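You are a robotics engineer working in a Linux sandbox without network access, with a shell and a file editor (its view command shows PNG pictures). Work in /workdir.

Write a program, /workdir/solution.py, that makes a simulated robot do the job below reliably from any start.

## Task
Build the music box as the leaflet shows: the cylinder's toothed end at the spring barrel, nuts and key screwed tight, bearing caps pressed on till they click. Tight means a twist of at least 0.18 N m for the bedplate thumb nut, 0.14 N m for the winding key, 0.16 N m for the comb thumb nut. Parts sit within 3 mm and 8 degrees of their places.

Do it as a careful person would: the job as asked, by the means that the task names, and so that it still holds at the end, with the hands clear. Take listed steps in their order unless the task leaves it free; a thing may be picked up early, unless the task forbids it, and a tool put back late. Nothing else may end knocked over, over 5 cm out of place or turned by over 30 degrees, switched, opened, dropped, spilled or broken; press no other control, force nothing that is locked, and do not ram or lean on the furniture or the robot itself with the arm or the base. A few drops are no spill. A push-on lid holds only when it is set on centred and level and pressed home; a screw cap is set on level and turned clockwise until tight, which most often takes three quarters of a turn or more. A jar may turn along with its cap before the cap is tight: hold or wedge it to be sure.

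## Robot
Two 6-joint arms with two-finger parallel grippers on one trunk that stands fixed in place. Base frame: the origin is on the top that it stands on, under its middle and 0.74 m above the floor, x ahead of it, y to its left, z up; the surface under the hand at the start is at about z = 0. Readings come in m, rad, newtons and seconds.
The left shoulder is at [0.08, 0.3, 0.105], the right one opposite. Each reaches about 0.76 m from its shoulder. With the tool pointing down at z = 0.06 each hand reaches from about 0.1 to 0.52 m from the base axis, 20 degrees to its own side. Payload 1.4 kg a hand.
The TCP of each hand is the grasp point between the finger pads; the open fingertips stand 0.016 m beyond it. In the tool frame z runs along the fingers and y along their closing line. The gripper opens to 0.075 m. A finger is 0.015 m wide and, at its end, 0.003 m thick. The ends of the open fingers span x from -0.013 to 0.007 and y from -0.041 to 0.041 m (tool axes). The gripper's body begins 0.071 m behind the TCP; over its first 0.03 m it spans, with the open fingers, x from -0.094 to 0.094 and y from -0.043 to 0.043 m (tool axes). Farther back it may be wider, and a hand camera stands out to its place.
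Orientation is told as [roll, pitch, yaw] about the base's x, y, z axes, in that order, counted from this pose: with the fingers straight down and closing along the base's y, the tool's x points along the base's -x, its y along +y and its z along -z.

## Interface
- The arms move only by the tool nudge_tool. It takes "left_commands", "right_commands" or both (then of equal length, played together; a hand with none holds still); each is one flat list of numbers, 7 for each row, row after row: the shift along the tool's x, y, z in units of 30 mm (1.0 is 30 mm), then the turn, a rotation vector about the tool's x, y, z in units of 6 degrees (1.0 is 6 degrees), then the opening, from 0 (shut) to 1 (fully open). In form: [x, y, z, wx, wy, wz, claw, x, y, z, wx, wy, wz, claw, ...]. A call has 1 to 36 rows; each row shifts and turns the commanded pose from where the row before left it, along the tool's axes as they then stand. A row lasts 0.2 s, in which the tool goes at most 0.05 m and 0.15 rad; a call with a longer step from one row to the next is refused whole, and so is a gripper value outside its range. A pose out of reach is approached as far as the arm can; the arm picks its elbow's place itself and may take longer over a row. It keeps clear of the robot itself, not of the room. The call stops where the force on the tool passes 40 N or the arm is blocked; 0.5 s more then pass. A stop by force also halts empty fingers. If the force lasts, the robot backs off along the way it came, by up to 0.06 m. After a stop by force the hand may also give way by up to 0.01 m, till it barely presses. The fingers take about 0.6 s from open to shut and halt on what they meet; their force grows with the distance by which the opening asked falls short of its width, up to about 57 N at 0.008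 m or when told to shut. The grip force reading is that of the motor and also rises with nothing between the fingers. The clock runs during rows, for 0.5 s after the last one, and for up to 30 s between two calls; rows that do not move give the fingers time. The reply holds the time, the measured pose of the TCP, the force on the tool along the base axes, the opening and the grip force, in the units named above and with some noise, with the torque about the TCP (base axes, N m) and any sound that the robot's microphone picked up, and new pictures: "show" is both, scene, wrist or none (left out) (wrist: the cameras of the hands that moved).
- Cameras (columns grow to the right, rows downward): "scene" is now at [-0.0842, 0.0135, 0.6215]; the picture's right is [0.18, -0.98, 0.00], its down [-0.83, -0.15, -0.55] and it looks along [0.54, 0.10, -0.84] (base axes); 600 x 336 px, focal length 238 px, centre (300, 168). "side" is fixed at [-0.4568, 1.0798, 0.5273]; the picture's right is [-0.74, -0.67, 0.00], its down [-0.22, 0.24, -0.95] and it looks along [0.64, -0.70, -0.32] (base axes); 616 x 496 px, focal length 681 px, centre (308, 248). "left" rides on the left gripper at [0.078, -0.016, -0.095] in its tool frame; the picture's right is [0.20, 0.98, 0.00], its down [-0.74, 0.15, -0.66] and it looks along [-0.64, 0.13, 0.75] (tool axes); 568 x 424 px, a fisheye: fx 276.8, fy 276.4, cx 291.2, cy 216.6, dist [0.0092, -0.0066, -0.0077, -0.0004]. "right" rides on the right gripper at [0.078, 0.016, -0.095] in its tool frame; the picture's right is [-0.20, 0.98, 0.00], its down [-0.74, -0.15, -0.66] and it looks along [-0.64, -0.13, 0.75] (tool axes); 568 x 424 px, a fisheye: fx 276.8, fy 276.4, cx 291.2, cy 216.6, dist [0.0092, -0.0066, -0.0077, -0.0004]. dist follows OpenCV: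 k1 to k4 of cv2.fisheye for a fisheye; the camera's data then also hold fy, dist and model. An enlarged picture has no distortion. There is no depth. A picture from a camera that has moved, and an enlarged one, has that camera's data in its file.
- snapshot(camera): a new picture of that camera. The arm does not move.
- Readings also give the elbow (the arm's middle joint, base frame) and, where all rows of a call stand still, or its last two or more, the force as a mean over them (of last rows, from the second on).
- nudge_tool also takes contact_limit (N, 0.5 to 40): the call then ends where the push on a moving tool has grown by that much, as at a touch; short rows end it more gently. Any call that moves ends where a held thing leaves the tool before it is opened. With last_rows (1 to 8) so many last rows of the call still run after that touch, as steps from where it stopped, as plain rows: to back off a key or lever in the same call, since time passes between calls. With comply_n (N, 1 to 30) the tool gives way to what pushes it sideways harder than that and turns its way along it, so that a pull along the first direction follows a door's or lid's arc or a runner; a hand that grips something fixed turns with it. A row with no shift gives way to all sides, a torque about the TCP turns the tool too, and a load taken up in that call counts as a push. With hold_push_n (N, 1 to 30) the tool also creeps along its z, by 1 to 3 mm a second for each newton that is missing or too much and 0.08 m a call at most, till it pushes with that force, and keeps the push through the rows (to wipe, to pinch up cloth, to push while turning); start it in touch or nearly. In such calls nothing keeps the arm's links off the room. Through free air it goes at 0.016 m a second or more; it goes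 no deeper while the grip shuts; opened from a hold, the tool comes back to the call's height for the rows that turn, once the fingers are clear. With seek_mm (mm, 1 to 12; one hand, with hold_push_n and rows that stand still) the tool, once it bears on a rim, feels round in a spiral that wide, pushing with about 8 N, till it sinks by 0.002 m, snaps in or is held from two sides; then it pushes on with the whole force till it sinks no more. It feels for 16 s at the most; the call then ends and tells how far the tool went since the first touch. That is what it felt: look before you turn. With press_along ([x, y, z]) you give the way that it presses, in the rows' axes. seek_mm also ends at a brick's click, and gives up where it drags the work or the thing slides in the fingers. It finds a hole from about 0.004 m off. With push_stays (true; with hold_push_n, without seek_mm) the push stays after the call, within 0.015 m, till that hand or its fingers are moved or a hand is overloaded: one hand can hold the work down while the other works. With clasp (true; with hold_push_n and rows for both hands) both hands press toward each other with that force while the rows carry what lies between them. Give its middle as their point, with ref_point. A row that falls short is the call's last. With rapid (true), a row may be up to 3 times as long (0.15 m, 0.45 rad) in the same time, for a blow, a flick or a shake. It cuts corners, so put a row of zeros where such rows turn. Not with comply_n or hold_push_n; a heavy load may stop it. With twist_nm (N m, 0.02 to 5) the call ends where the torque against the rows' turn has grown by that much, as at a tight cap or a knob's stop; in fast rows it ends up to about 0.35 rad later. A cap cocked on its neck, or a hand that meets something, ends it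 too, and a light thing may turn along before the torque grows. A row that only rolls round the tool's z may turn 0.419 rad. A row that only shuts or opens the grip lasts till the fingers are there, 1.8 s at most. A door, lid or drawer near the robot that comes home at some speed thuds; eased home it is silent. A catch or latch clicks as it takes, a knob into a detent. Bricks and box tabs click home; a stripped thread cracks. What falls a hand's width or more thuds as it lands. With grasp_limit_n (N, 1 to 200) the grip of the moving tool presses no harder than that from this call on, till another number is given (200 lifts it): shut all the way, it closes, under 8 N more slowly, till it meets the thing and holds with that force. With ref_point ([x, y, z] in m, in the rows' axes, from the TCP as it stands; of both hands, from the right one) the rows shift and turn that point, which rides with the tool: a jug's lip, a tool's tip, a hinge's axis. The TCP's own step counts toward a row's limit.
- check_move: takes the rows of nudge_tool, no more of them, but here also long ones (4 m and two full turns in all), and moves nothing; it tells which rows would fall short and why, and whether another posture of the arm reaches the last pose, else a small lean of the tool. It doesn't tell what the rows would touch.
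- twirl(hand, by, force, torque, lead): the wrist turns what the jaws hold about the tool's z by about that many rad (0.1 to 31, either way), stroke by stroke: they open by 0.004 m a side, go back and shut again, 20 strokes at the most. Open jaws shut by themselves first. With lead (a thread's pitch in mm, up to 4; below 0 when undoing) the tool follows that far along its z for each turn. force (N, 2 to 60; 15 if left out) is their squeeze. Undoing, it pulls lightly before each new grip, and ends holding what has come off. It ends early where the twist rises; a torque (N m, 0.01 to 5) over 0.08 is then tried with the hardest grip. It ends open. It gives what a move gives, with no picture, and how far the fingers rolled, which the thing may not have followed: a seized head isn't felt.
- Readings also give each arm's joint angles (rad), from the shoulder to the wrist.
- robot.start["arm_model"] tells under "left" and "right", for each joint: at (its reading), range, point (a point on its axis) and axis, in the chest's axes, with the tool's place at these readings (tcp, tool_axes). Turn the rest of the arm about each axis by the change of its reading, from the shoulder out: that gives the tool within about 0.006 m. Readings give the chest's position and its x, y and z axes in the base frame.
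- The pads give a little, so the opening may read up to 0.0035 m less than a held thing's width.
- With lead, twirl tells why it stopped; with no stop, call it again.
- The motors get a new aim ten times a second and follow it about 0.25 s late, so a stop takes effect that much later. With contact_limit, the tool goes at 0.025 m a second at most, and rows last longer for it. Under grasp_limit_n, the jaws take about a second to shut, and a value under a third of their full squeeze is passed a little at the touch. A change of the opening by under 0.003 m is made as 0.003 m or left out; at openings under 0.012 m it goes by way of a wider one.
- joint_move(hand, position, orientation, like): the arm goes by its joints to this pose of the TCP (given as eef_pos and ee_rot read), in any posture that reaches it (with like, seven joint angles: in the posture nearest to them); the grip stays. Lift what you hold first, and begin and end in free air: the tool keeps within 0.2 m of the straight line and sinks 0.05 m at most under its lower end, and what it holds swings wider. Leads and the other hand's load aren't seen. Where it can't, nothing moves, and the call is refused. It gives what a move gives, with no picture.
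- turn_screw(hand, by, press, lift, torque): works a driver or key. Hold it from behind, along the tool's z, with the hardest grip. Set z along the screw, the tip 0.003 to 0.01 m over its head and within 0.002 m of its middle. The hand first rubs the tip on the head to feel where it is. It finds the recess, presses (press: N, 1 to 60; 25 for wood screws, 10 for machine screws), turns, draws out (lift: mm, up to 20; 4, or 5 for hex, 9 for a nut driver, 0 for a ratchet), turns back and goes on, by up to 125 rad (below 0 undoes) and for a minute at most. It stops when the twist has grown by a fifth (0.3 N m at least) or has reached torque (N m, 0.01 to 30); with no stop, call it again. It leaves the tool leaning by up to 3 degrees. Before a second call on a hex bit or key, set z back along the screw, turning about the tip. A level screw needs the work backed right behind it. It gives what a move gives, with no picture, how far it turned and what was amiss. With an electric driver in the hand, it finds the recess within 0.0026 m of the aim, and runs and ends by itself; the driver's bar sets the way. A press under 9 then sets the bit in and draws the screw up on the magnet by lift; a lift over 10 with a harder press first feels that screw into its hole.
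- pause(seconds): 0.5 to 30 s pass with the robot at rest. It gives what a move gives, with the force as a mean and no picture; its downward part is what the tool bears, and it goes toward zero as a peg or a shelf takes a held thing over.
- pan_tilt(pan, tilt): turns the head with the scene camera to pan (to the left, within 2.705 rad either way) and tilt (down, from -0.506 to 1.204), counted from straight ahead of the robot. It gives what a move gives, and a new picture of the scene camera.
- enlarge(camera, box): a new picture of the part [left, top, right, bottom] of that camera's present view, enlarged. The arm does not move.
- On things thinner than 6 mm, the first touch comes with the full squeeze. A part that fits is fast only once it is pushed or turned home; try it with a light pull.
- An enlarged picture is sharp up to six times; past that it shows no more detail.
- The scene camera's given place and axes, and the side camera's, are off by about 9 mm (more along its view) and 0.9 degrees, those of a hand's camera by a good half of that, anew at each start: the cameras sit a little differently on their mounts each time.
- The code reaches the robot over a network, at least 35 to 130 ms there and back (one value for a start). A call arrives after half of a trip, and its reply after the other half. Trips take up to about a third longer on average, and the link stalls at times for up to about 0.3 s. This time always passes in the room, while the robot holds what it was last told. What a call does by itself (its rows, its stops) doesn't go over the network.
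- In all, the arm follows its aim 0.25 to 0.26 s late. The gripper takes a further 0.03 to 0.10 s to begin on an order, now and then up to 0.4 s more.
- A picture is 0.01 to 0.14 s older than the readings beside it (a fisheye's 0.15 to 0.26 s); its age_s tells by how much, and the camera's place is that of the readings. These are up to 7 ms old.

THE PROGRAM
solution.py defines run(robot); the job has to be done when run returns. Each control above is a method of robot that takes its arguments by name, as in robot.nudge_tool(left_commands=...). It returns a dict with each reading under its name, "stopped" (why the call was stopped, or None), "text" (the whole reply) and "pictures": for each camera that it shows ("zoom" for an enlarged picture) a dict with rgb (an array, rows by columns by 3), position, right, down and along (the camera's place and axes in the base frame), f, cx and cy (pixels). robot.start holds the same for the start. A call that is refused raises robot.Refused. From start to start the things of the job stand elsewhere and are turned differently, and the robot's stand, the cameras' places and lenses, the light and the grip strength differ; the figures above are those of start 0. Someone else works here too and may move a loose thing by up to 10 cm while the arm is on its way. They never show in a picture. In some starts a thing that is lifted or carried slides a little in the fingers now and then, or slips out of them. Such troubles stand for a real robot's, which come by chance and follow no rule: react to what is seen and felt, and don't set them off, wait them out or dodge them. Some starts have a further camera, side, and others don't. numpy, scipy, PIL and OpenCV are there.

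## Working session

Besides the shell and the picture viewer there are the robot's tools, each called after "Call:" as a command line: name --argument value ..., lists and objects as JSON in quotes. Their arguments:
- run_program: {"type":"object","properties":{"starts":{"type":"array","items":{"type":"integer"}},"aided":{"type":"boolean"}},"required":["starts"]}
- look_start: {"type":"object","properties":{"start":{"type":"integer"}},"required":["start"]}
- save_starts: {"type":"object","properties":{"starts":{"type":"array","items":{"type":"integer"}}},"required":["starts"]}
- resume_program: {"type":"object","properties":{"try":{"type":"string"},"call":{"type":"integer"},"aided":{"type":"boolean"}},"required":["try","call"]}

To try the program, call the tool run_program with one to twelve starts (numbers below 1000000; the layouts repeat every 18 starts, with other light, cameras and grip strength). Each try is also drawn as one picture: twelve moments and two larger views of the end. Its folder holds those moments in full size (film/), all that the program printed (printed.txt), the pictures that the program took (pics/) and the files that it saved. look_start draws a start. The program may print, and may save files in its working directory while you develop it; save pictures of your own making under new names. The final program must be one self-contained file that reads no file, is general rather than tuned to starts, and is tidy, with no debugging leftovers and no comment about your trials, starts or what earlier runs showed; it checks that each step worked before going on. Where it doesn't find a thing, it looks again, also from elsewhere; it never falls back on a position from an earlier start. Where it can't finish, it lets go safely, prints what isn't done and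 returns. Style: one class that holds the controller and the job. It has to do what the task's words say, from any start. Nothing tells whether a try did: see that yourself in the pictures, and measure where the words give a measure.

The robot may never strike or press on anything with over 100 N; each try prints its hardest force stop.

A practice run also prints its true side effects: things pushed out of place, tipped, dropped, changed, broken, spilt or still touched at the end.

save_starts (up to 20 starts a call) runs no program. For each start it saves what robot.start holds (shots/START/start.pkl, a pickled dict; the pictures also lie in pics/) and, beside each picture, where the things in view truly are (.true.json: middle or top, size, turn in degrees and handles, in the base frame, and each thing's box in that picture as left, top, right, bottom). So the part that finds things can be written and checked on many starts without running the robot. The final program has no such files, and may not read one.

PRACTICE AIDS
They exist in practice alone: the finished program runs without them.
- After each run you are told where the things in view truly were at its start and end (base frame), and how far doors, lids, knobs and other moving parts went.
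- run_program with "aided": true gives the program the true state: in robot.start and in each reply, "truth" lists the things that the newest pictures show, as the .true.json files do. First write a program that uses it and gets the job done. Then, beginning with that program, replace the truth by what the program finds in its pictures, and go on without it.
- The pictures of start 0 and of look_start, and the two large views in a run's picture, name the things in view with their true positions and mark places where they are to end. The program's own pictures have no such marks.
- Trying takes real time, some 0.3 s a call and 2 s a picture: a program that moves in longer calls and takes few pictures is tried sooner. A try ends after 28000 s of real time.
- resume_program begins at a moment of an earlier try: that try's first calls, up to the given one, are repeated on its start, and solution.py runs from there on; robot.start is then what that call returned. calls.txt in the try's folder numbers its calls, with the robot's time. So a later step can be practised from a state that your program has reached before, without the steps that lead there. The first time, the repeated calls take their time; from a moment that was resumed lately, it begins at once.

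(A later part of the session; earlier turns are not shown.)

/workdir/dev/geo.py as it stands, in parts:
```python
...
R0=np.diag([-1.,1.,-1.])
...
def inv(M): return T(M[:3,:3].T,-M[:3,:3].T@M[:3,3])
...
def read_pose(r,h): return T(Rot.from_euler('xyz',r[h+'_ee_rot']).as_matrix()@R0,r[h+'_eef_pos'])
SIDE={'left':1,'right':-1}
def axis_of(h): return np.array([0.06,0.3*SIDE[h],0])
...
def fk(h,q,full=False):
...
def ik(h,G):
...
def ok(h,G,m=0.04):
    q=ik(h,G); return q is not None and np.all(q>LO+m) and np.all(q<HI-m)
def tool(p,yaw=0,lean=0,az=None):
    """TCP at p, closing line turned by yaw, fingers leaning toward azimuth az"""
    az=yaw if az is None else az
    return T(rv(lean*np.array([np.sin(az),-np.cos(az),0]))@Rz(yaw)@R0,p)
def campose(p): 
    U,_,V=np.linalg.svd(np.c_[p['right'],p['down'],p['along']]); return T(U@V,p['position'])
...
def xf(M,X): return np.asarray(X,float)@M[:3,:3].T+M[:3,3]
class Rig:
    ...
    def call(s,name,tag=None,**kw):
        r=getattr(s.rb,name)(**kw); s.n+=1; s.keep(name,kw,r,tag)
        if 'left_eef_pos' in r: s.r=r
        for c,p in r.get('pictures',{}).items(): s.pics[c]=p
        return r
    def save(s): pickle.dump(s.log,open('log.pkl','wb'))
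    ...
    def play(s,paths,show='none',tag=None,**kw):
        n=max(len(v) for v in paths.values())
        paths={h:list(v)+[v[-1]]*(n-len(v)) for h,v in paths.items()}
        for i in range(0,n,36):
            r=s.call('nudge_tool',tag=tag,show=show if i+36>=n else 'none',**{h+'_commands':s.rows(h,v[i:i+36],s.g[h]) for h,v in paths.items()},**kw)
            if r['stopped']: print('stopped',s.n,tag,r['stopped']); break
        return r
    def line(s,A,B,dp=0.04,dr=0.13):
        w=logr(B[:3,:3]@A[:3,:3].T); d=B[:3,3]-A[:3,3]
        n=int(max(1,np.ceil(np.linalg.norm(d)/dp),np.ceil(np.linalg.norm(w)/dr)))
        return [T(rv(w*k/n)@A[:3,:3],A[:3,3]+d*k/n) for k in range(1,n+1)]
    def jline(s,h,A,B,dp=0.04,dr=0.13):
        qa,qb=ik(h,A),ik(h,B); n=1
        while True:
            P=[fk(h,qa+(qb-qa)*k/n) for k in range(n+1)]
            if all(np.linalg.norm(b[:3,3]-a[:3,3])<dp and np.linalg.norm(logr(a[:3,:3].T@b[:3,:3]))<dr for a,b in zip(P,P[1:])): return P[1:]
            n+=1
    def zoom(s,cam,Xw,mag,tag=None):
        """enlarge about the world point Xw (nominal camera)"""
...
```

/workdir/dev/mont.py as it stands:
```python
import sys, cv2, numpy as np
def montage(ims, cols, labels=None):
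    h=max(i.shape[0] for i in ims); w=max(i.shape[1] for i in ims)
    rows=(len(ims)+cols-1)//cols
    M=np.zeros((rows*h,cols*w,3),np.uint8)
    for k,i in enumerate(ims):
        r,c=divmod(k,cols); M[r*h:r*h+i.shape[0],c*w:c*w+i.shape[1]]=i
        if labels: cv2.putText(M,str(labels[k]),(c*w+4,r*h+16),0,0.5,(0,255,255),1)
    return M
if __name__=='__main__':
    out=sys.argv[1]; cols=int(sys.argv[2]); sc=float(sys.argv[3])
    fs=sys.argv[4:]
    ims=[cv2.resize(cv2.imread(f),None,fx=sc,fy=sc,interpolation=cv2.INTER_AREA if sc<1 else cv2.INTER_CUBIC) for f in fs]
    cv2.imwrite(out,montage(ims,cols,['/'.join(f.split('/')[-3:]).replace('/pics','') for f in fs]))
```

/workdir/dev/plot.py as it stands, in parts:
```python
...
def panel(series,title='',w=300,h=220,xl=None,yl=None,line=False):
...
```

View /workdir/dev/m1.png

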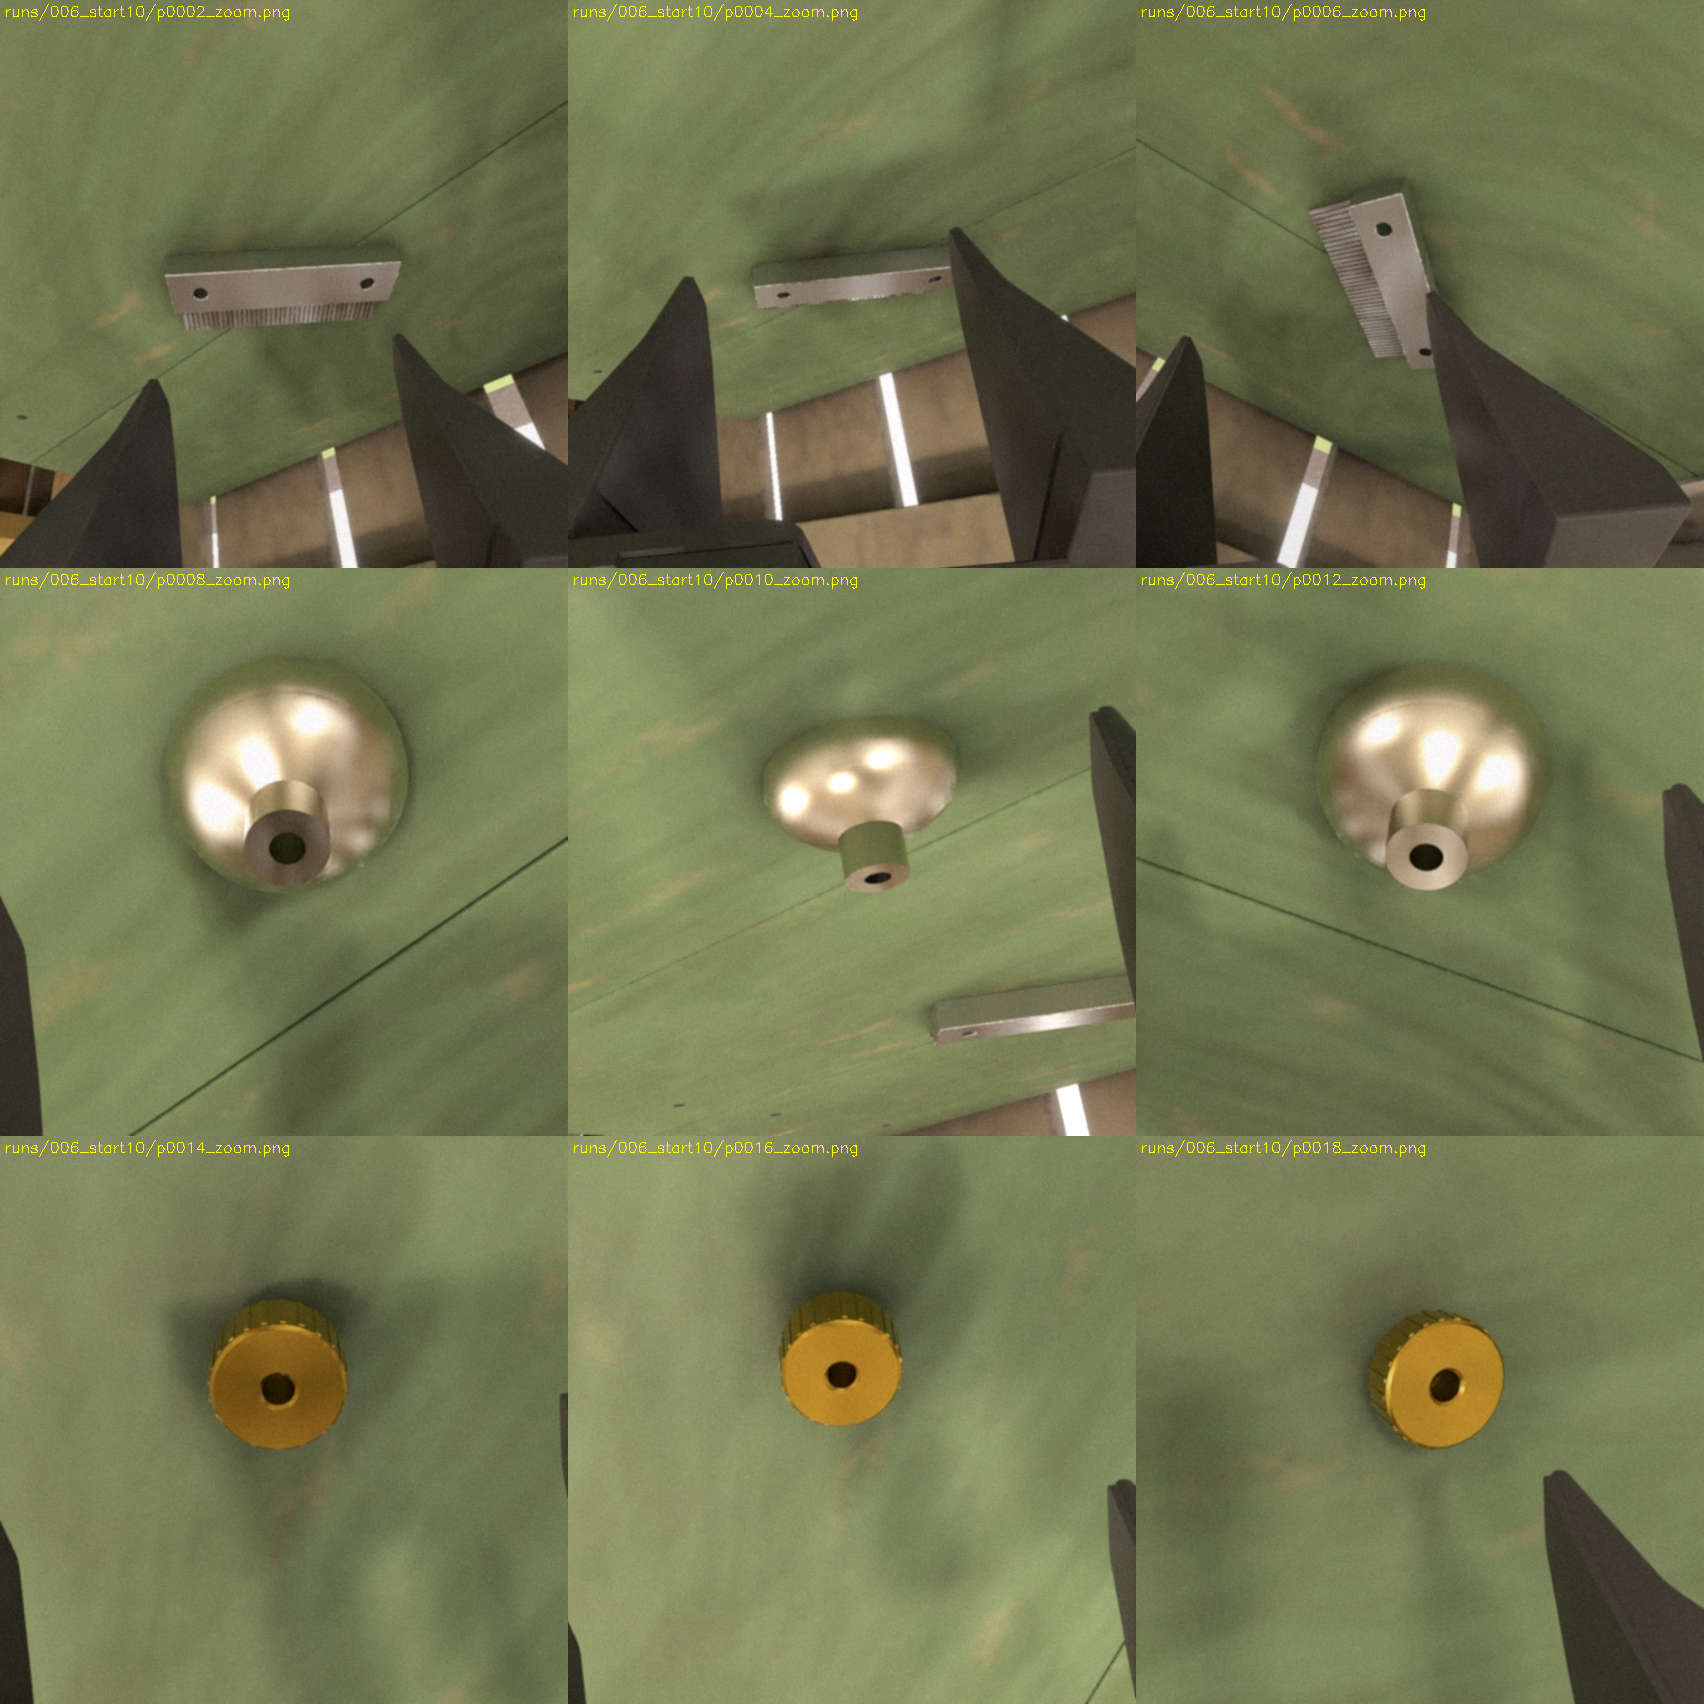

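View /workdir/dev/m2.png

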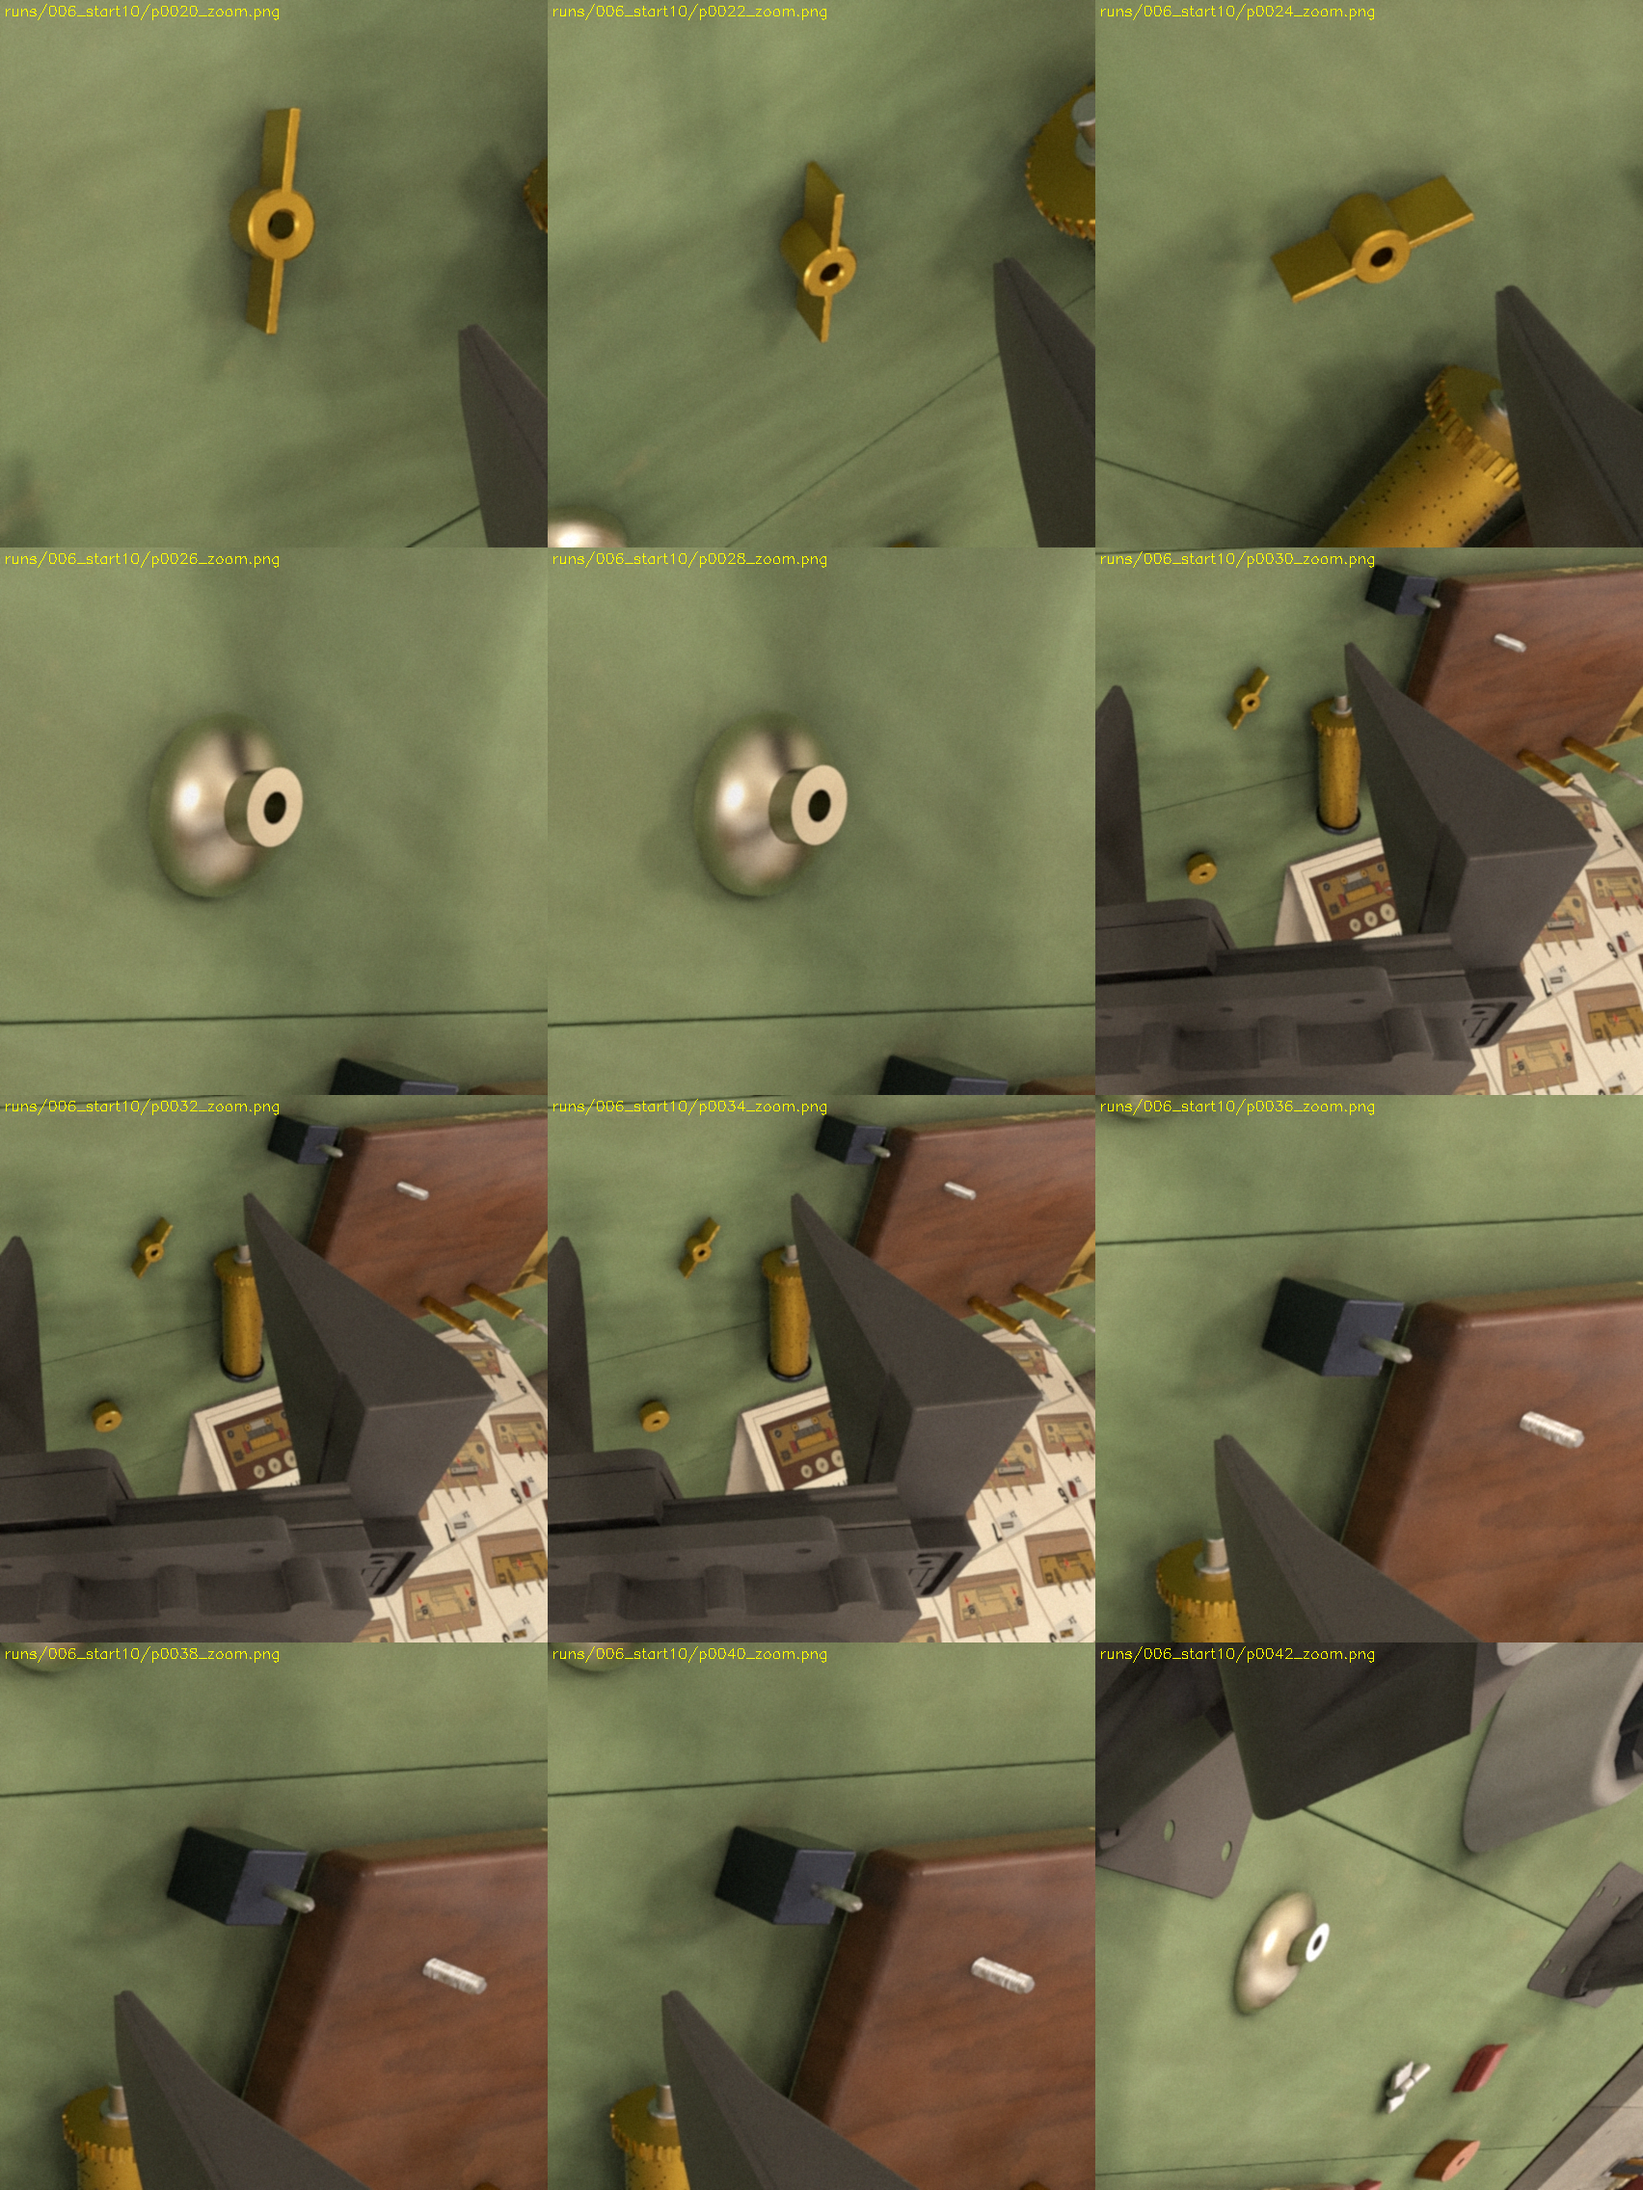

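View /workdir/dev/m3.png

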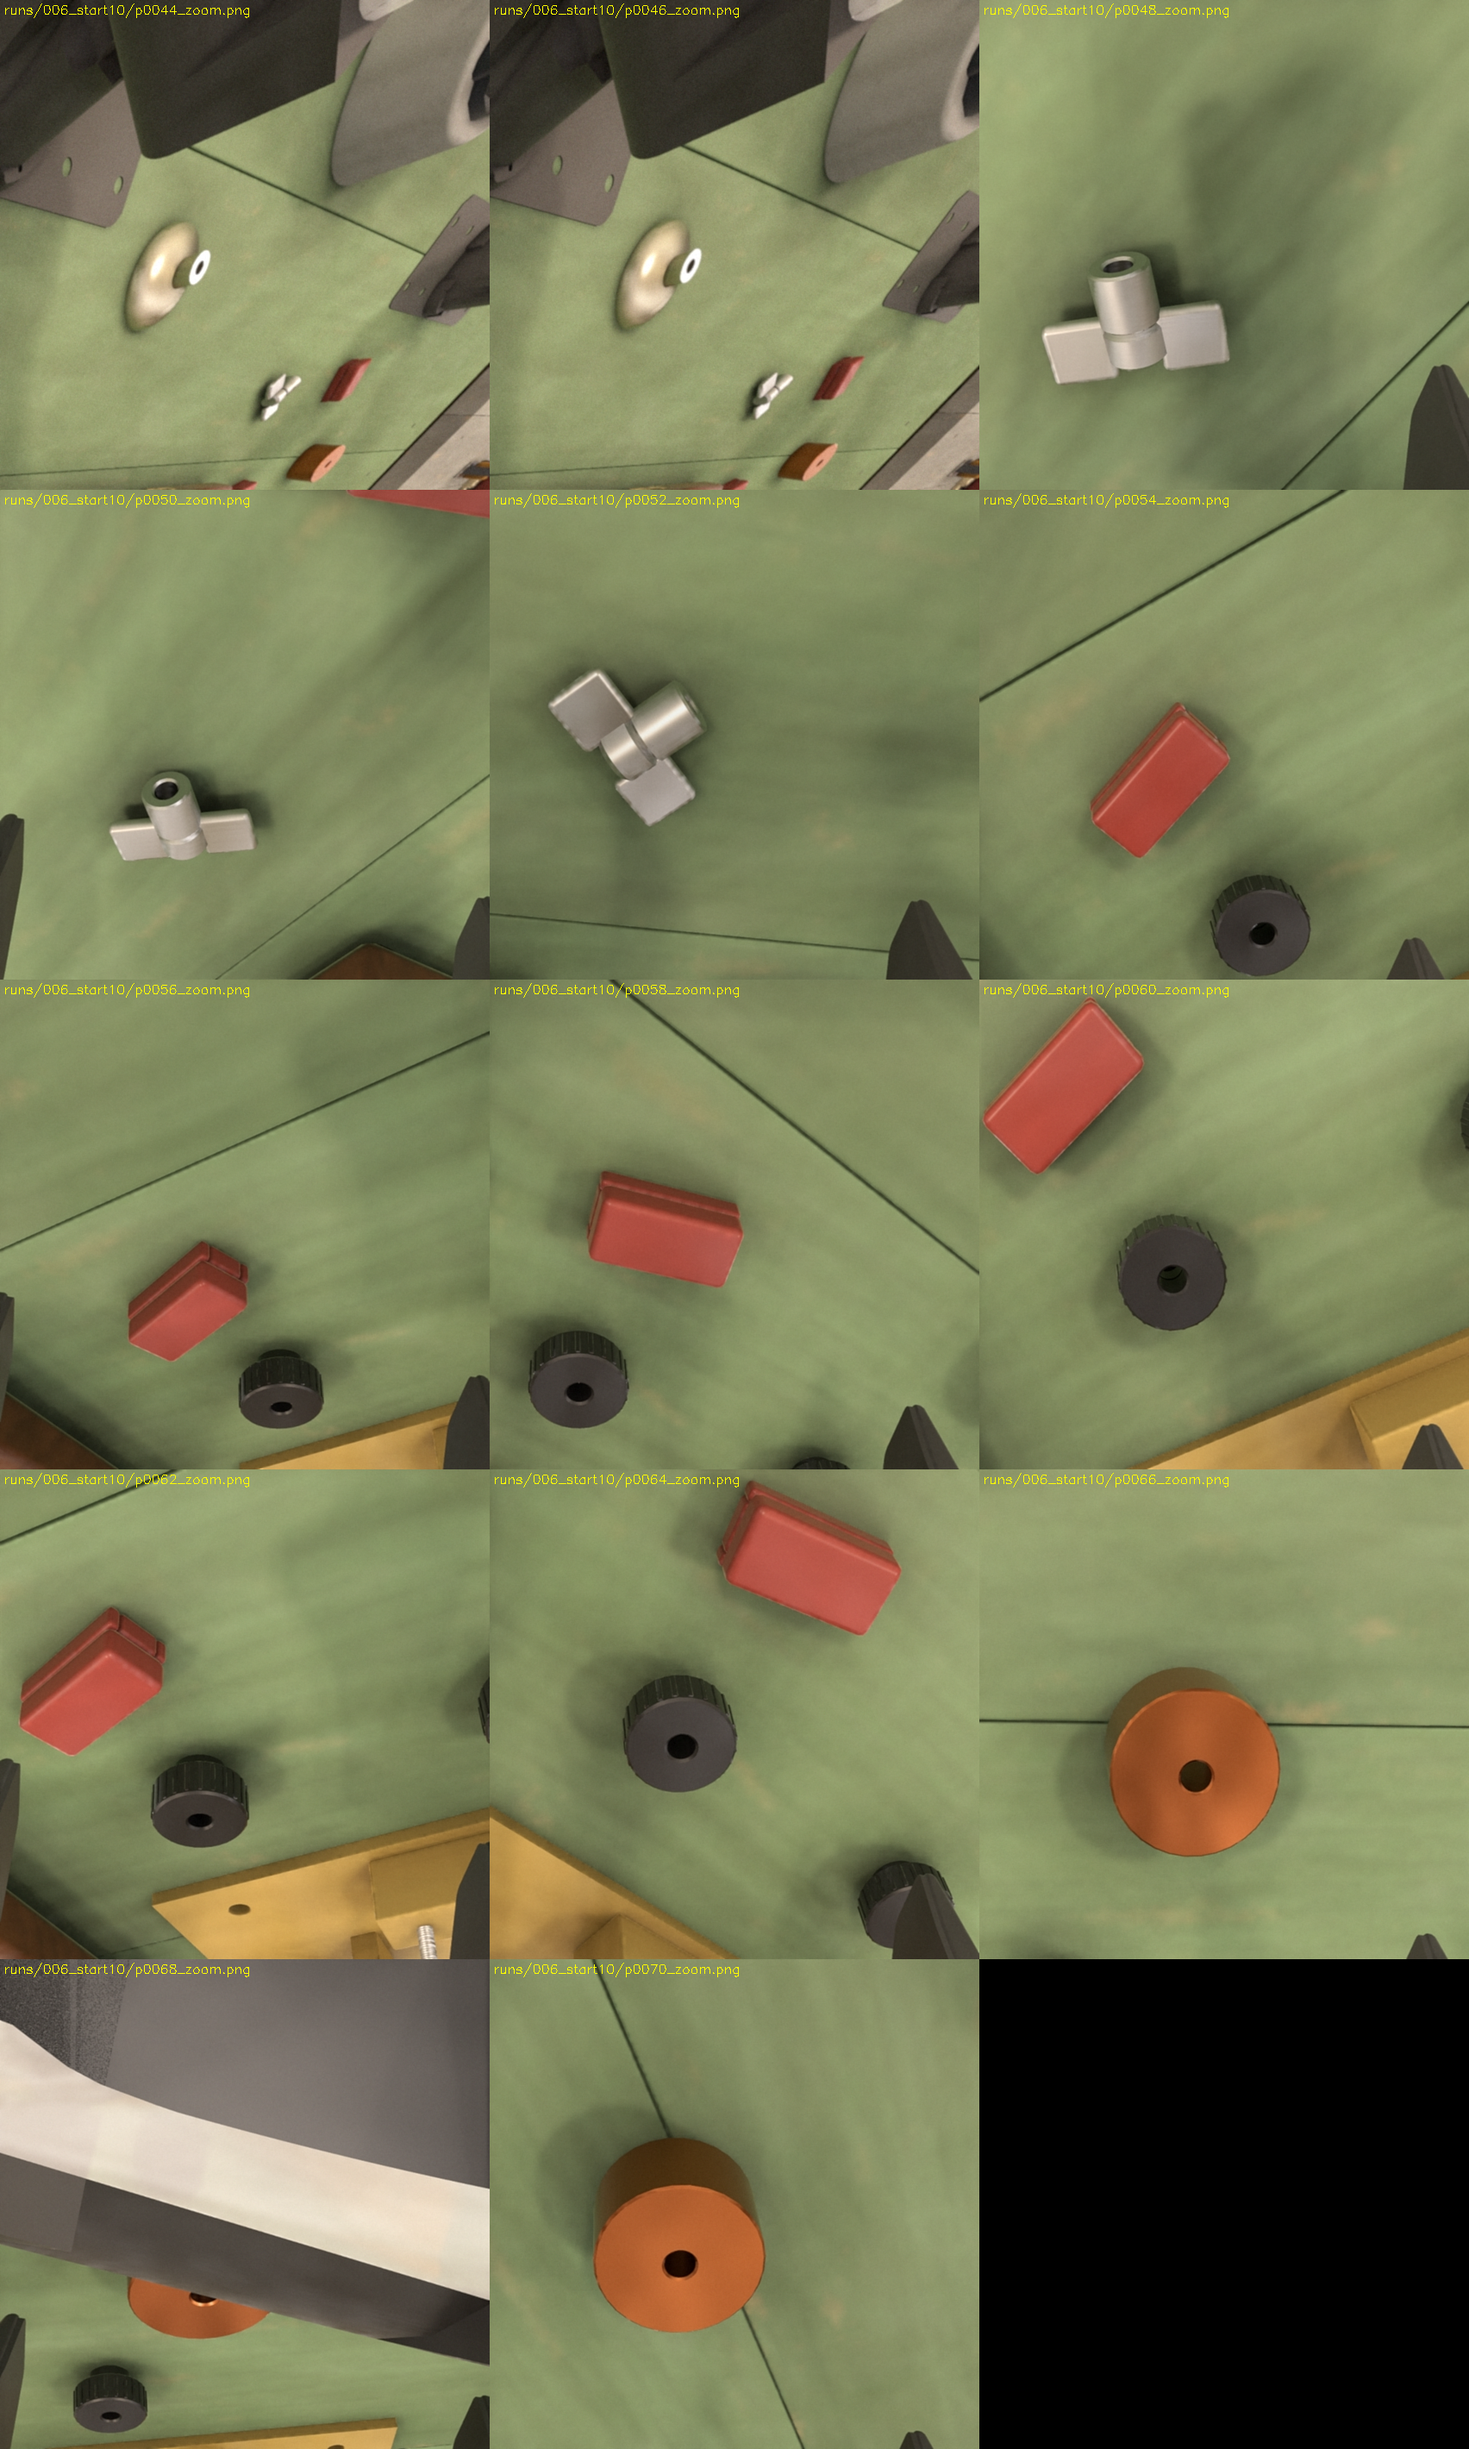

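```bash
cd /workdir
cat > dev/a3.py <<'E'
import sys; sys.path.insert(0,'dev')
from geo import *
np.set_printoptions(precision=3,suppress=True,linewidth=170)
log=pickle.load(open('runs/006_start10/log.pkl','rb'))
for e in log:
    if e['name']=='nudge_tool':
        h='right' if e['n']<47 else 'left'
        ex=[l for l in e['text'].split('\n') if not l.startswith(('left_','right_','chest','head','clock')) and 'joints allow' not in l]
        print(e['n'],e['tag'],e['C'][h][:3,3],np.array(e[h+'_eef_pos']),ik(h,e['C'][h]),ex)
for n in (2,30,42,48): print({k:v for k,v in log[n]['pics']['zoom'].items()},log[n]['kw'])
print(log[47].keys()); print(log[48].keys()); print(log[48]['truth'] if 'truth' in log[48] else None)
E
python3 dev/a3.py | cut -c1-420
```

```text
1 steel comb [ 0.529 -0.502  0.075] [ 0.528 -0.503  0.087] [-0.406  0.86   0.798  1.134 -0.    -0.   ] []
3 steel comb [ 0.489 -0.484  0.065] [ 0.483 -0.483  0.058] [-0.406  0.437  1.578  0.576 -0.    -0.   ] []
5 steel comb [ 0.538 -0.548  0.075] [ 0.535 -0.549  0.09 ] [-0.401  0.852  0.85   1.089 -0.002  1.196] []
7 middle bell [ 0.346 -0.448  0.075] [ 0.344 -0.446  0.071] [-0.478  0.374  1.577  1.19  -0.     0.   ] []
9 middle bell [ 0.28  -0.414  0.065] [ 0.276 -0.413  0.064] [-0.478 -0.419  2.443  0.568 -0.     0.   ] []
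11 middle bell [ 0.341 -0.466  0.075] [ 0.338 -0.465  0.076] [-0.407  0.193  1.811  1.038 -0.007  1.129] []
13 comb thumb nut [ 0.125 -0.427  0.075] [ 0.125 -0.427  0.075] [-1.095 -0.316  2.289  1.169 -0.     0.   ] []
15 comb thumb nut [ 0.091 -0.36   0.065] [ 0.117 -0.413  0.103] [-1.095 -1.344  2.62   1.315  0.    -0.   ] ["right hand out of reach, approached as far as the arm can: row 2 (row 2: the arm would meet the robot's body; short by 0.016 m and 0.087 rad)"]
17 comb thumb nut [ 0.111 -0.438  0.075] [ 0.132 -0.483  0.083] [-0.936 -0.522  2.405  1.16  -0.016  1.042] []
19 governor fan [ 0.306 -0.344  0.075] [ 0.323 -0.387  0.078] [-0.178  0.104  1.916  1.122 -0.    -0.   ] []
21 governor fan [ 0.232 -0.331  0.065] [ 0.252 -0.374  0.086] [-0.178 -0.778  2.59   0.78  -0.    -0.   ] []
23 governor fan [ 0.306 -0.362  0.075] [ 0.33  -0.404  0.077] [-0.086 -0.078  2.098  1.021 -0.009  1.108] []
25 small bell [ 0.173 -0.317  0.075] [ 0.255 -0.397  0.111] [-0.153 -0.439  2.364  1.217 -0.     0.   ] ['right hand out of reach, approached as far as the arm can: row 7 (row 7: joint 4 at its end (1 is at the shoulder); short by 0.015 m and 0.122 rad)']
27 small bell [ 0.173 -0.335  0.075] [ 0.255 -0.397  0.112] [ 0.044 -0.653  2.46   1.236 -0.02   1.004] ['right hand out of reach, approached as far as the arm can: row 1 (row 1: joint 4 at its end (1 is at the shoulder); short by 0.024 m and 0.105 rad)']
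29 pinned cylinder [ 0.377 -0.271  0.075] [ 0.254 -0.397  0.112] [ 0.091  0.359  1.598  1.184 -0.    -0.   ] ['right hand out of reach, approached as far as the arm can: row 1 (row 1: joint 4 at its end (1 is at the shoulder); short by 0.031 m and 0.105 rad)']
31 pinned cylinder [ 0.302 -0.278  0.065] [ 0.253 -0.399  0.112] [ 0.091 -0.437  2.453  0.576  0.     0.   ] ['right hand out of reach, approached as far as the arm can: row 1 (row 1: joint 4 at its end (1 is at the shoulder); short by 0.026 m and 0.087 rad)']
33 pinned cylinder [ 0.382 -0.288  0.075] [ 0.253 -0.399  0.112] [ 0.164  0.178  1.829  1.035 -0.007  1.128] ['right hand out of reach, approached as far as the arm can: row 1 (row 1: joint 4 at its end (1 is at the shoulder); short by 0.034 m and 0.122 rad)']
35 governor [ 0.244 -0.256  0.075] [ 0.253 -0.399  0.112] [ 0.233 -0.127  2.144  1.125 -0.     0.   ] ['right hand out of reach, approached as far as the arm can: row 1 (row 1: joint 4 at its end (1 is at the shoulder); short by 0.029 m and 0.105 rad)']
37 governor [ 0.171 -0.274  0.065] [ 0.252 -0.402  0.115] [ 0.233 -1.107  2.638  1.061 -0.    -0.   ] ['right hand out of reach, approached as far as the arm can: row 1 (row 1: joint 4 at its end (1 is at the shoulder); short by 0.029 m and 0.087 rad)']
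39 governor [ 0.251 -0.273  0.075] [ 0.252 -0.402  0.115] [ 0.354 -0.321  2.29   1.073 -0.012  1.08 ] ['right hand out of reach, approached as far as the arm can: row 1 (row 1: joint 4 at its end (1 is at the shoulder); short by 0.037 m and 0.122 rad)']
41 large bell [ 0.108 -0.157  0.075] [ 0.252 -0.401  0.115] [ 1.247 -0.285  2.267  1.159 -0.    -0.   ] ['right hand out of reach, approached as far as the arm can: row 1 (row 1: joint 4 at its end (1 is at the shoulder); short by 0.044 m and 0.052 rad)']
43 large bell [ 0.084 -0.229  0.065] [ 0.252 -0.402  0.116] [ 1.247 -1.308  2.626  1.274 -0.    -0.   ] ['right hand out of reach, approached as far as the arm can: row 1 (row 1: joint 4 at its end (1 is at the shoulder); short by 0.028 m and 0.087 rad)']
45 large bell [ 0.126 -0.16   0.075] [ 0.251 -0.402  0.117] [ 1.398 -0.489  2.389  1.143 -0.015  1.049] ['right hand out of reach, approached as far as the arm can: row 1 (row 1: joint 4 at its end (1 is at the shoulder); short by 0.034 m and 0.122 rad)']
47 winding key [0.162 0.098 0.075] [0.159 0.1   0.075] [-1.101  0.016  2.01   1.116 -0.     0.   ] []
49 winding key [0.129 0.165 0.065] [0.132 0.155 0.106] [-1.101 -0.905  2.617  0.879 -0.    -0.   ] ["left hand out of reach, approached as far as the arm can: row 4 (row 4: the arm would meet the robot's body; short by 0.007 m and 0.052 rad)"]
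51 winding key [0.148 0.087 0.075] [0.152 0.073 0.103] [-1.    -0.17   2.178  1.034 -0.01   1.099] []
53 bearing cap [0.259 0.154 0.075] [0.263 0.136 0.104] [-0.633  0.091  1.93   1.121 -0.     0.   ] []
55 bearing cap [0.198 0.198 0.065] [0.201 0.185 0.102] [-0.633 -0.795  2.594  0.793  0.     0.   ] []
57 bearing cap [0.251 0.138 0.075] [0.257 0.124 0.102] [-0.54  -0.09   2.11   1.023 -0.009  1.107] []
59 bedplate thumb nut [0.305 0.158 0.075] [0.309 0.142 0.104] [-0.525  0.228  1.77   1.144 -0.     0.   ] []
61 bedplate thumb nut [0.24  0.196 0.065] [0.243 0.185 0.096] [-0.525 -0.605  2.532  0.664  0.     0.   ] []
63 bedplate thumb nut [0.299 0.141 0.075] [0.303 0.127 0.097] [-0.443  0.049  1.974  1.019 -0.008  1.119] []
65 spring barrel [0.227 0.284 0.075] [0.236 0.265 0.12 ] [-0.096 -0.213  2.215  1.14  -0.    -0.   ] []
67 spring barrel [0.152 0.291 0.065] [0.152 0.279 0.119] [-0.096 -1.221  2.636  1.177  0.     0.   ] []
69 spring barrel [0.228 0.266 0.075] [0.235 0.253 0.121] [ 0.04  -0.413  2.347  1.108 -0.014  1.065] []
{'position': array([ 0.435, -0.444,  0.144]), 'right': array([0.557, 0.827, 0.073]), 'down': array([ 0.356, -0.317,  0.879]), 'along': array([ 0.75 , -0.464, -0.471]), 'f': 424.2, 'cx': 275.8, 'cy': 431.3, 'age_s': 0.224, 'file': 'p0002_zoom.png'} {'camera': 'right', 'box': [152.43226106312744, 40.126955408385044, 436.43226106312744, 252.12695540838504]}
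{'position': array([ 0.186, -0.441,  0.205]), 'right': array([-0.096,  0.922,  0.374]), 'down': array([ 0.834, -0.131,  0.536]), 'along': array([ 0.543,  0.364, -0.757]), 'f': 419.0, 'cx': 142.9, 'cy': 195.0, 'age_s': 0.201, 'file': 'p0030_zoom.png'} {'camera': 'right', 'box': [208.20580988966026, 149.11282645212657, 492.20580988966026, 361.11282645212657]}
{'position': array([ 0.181, -0.442,  0.208]), 'right': array([-0.083,  0.927,  0.365]), 'down': array([ 0.821, -0.144,  0.552]), 'along': array([ 0.564,  0.346, -0.75 ]), 'f': 335.1, 'cx': -150.9, 'cy': 718.5, 'age_s': 0.22, 'file': 'p0042_zoom.png'} {'camera': 'right', 'box': [405.70873080078246, 0.0, 547.7087308007824, 106.0]}
{'position': array([0.111, 0.159, 0.172]), 'right': array([ 0.771,  0.637, -0.006]), 'down': array([ 0.493, -0.591,  0.638]), 'along': array([ 0.403, -0.495, -0.77 ]), 'f': 1030.3, 'cx': 282.4, 'cy': 491.8, 'age_s': 0.184, 'file': 'p0048_zoom.png'} {'camera': 'left', 'box': [220.50012409537993, 111.73442811719809, 362.50012409537993, 217.7344281171981]}
dict_keys(['stopped', 'clock', 'left_eef_pos', 'left_ee_rot', 'left_wrist_force', 'left_torque', 'left_grip_width', 'left_finger_force', 'left_joint angles', 'left_elbow', 'right_eef_pos', 'right_ee_rot', 'right_wrist_force', 'right_torque', 'right_grip_width', 'right_finger_force', 'right_joint angles', 'right_elbow', "left joints allow a turn about the tool's z of", 'chest position', 'chest axes', 'head pan, tilt',
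dict_keys(['stopped', '3.72 times; it has an f, cx and cy of its own', 'truth', 'name', 'tag', 'kw', 'C', 'n', 'pics'])
[{'name': 'bedplate', 'centre': [0.42, 0.235, 0.026], 'size': [0.252, 0.106, 0.052], 'yaw': -90.0, 'tilt': 0, 'foot_top_z': [0.0, 0.052]}, {'name': 'spring barrel', 'centre': [0.237, 0.283, 0.012], 'size': [0.044, 0.044, 0.024], 'yaw': -107.0, 'tilt': 0, 'foot_top_z': [0.0, 0.024]}, {'name': 'pinned cylinder', 'centre': [0.387, -0.27, 0.018], 'size': [0.141, 0.037, 0.037], 'yaw': 11.0, 'tilt': 0, 'foot_top_z': [0.0, 
```

```bash
cd /workdir
python3 - <<'E'
import re
s=open('/workdir/dev/geo.py').read()
s=s.replace("""            if r['stopped']: print('stopped',s.n,tag,r['stopped']); break
""","""            if r['stopped']: print('stopped',s.n,tag,r['stopped']); break
            if 'out of reach' in r['text']:
                print('short',s.n,tag)
                for h in paths: s.sync(h)
                break
""")
s=s.replace("    def line(s,A,B","""    def sync(s,h,G=None):
        G=read_pose(s.r,h) if G is None else G; s.C[h]=G
        return s.call('joint_move',hand=h,position=[float(x) for x in G[:3,3]],orientation=[float(x) for x in Rot.from_matrix(G[:3,:3]@R0).as_euler('xyz')],like=list(s.r[h+'_joint angles']))
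    def goto(s,h,G,show='none',tag=None,zmin=0.1):
        P=s.jline(h,s.C[h],G)
        for M in P[:-1]: M[2,3]=max(M[2,3],zmin)
        Q=[];A=s.C[h]
        for M in P: Q+=s.line(A,M,0.049,0.149);A=M
        return s.play({h:Q+[G]},show=show,tag=tag)
    def line(s,A,B""")
open('/workdir/dev/geo.py','w').write(s)
E
cat > solution.py <<'E'
import sys,json,glob; sys.path.insert(0,'/workdir/dev')
from geo import *
def run(robot):
    s=Rig(robot); rng=np.random.default_rng(1)
    bed=np.array([t for t in robot.start['truth'] if t['name']=='bedplate'][0]['centre'])
    base=np.array([0.42,bed[1]-0.27,0.025])
    mount={h:inv(read_pose(robot.start,h))@campose(robot.start['pictures'][h]) for h in SIDE}
    def sample(h,c,zlo):
        while True:
            d=c-axis_of(h); az=np.arctan2(d[1],d[0])
            G=tool(c*[1,1,0]+[rng.uniform(-.14,.03),rng.uniform(-.12,.12),rng.uniform(zlo,zlo+.06)],az+rng.uniform(-1.7,1.7),rng.uniform(0,0.6),az+rng.uniform(-.7,.7))
            if not ok(h,G,0.08) or ik(h,G)[2]>2.3: continue
            v=xf(inv(G@mount[h]),c); v/=np.linalg.norm(v)
            if v[2]>0.88 and v[1]<0.02: return G
    s.sync('left',s.C['left'].copy()); print(s.r['clock']); s.sync('right',s.C['right'].copy()); print(s.r['text'])
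    for i in range(30):
        s.goto('left',sample('left',bed,0.095),show='wrist',tag='bed')
        if i<14: s.zoom('left',bed+[0,[-0.08,0,0.08][i%3],0],2.5,tag='bed')
    # backlash test
    G=tool(bed*[1,1,0]+[-0.07,0,0.10],0,0.2); s.goto('left',G,show='wrist',tag='lash'); q=ik('left',G)
    for j in range(6):
        for e in (0.05,0.0,-0.05,0.0):
            d=np.zeros(6); d[j]=e; s.play({'left':s.jline('left',s.C['left'],fk('left',q+d))*1},show='none'); s.call('snapshot',camera='left',tag='lash%d'%j)
    s.goto('left',tool([0.3,0.4,0.15],0,0))
    for i in range(24):
        s.goto('right',sample('right',base,0.135),show='wrist',tag='base',zmin=0.135)
        if i<9: s.zoom('right',base+[[-0.06,-0.1,0],[0.07,0,0.05],[-0.06,0.1,0]][i%3],3,tag='base')
    s.goto('right',tool([0.3,-0.3,0.15],0,0),zmin=0.135)
    s.call('pan_tilt',pan=0.0,tilt=0.85)
    for yaw in (0,-1.2):
        s.goto('left',tool([0.3,0.15,0.1],yaw,0)); s.zoom('scene',[0.3,0.15,0.17],2.5,tag='grip'); s.zoom('side',[0.3,0.15,0.17],2.5,tag='grip')
    s.save()
E
```

```text
(no output)
```

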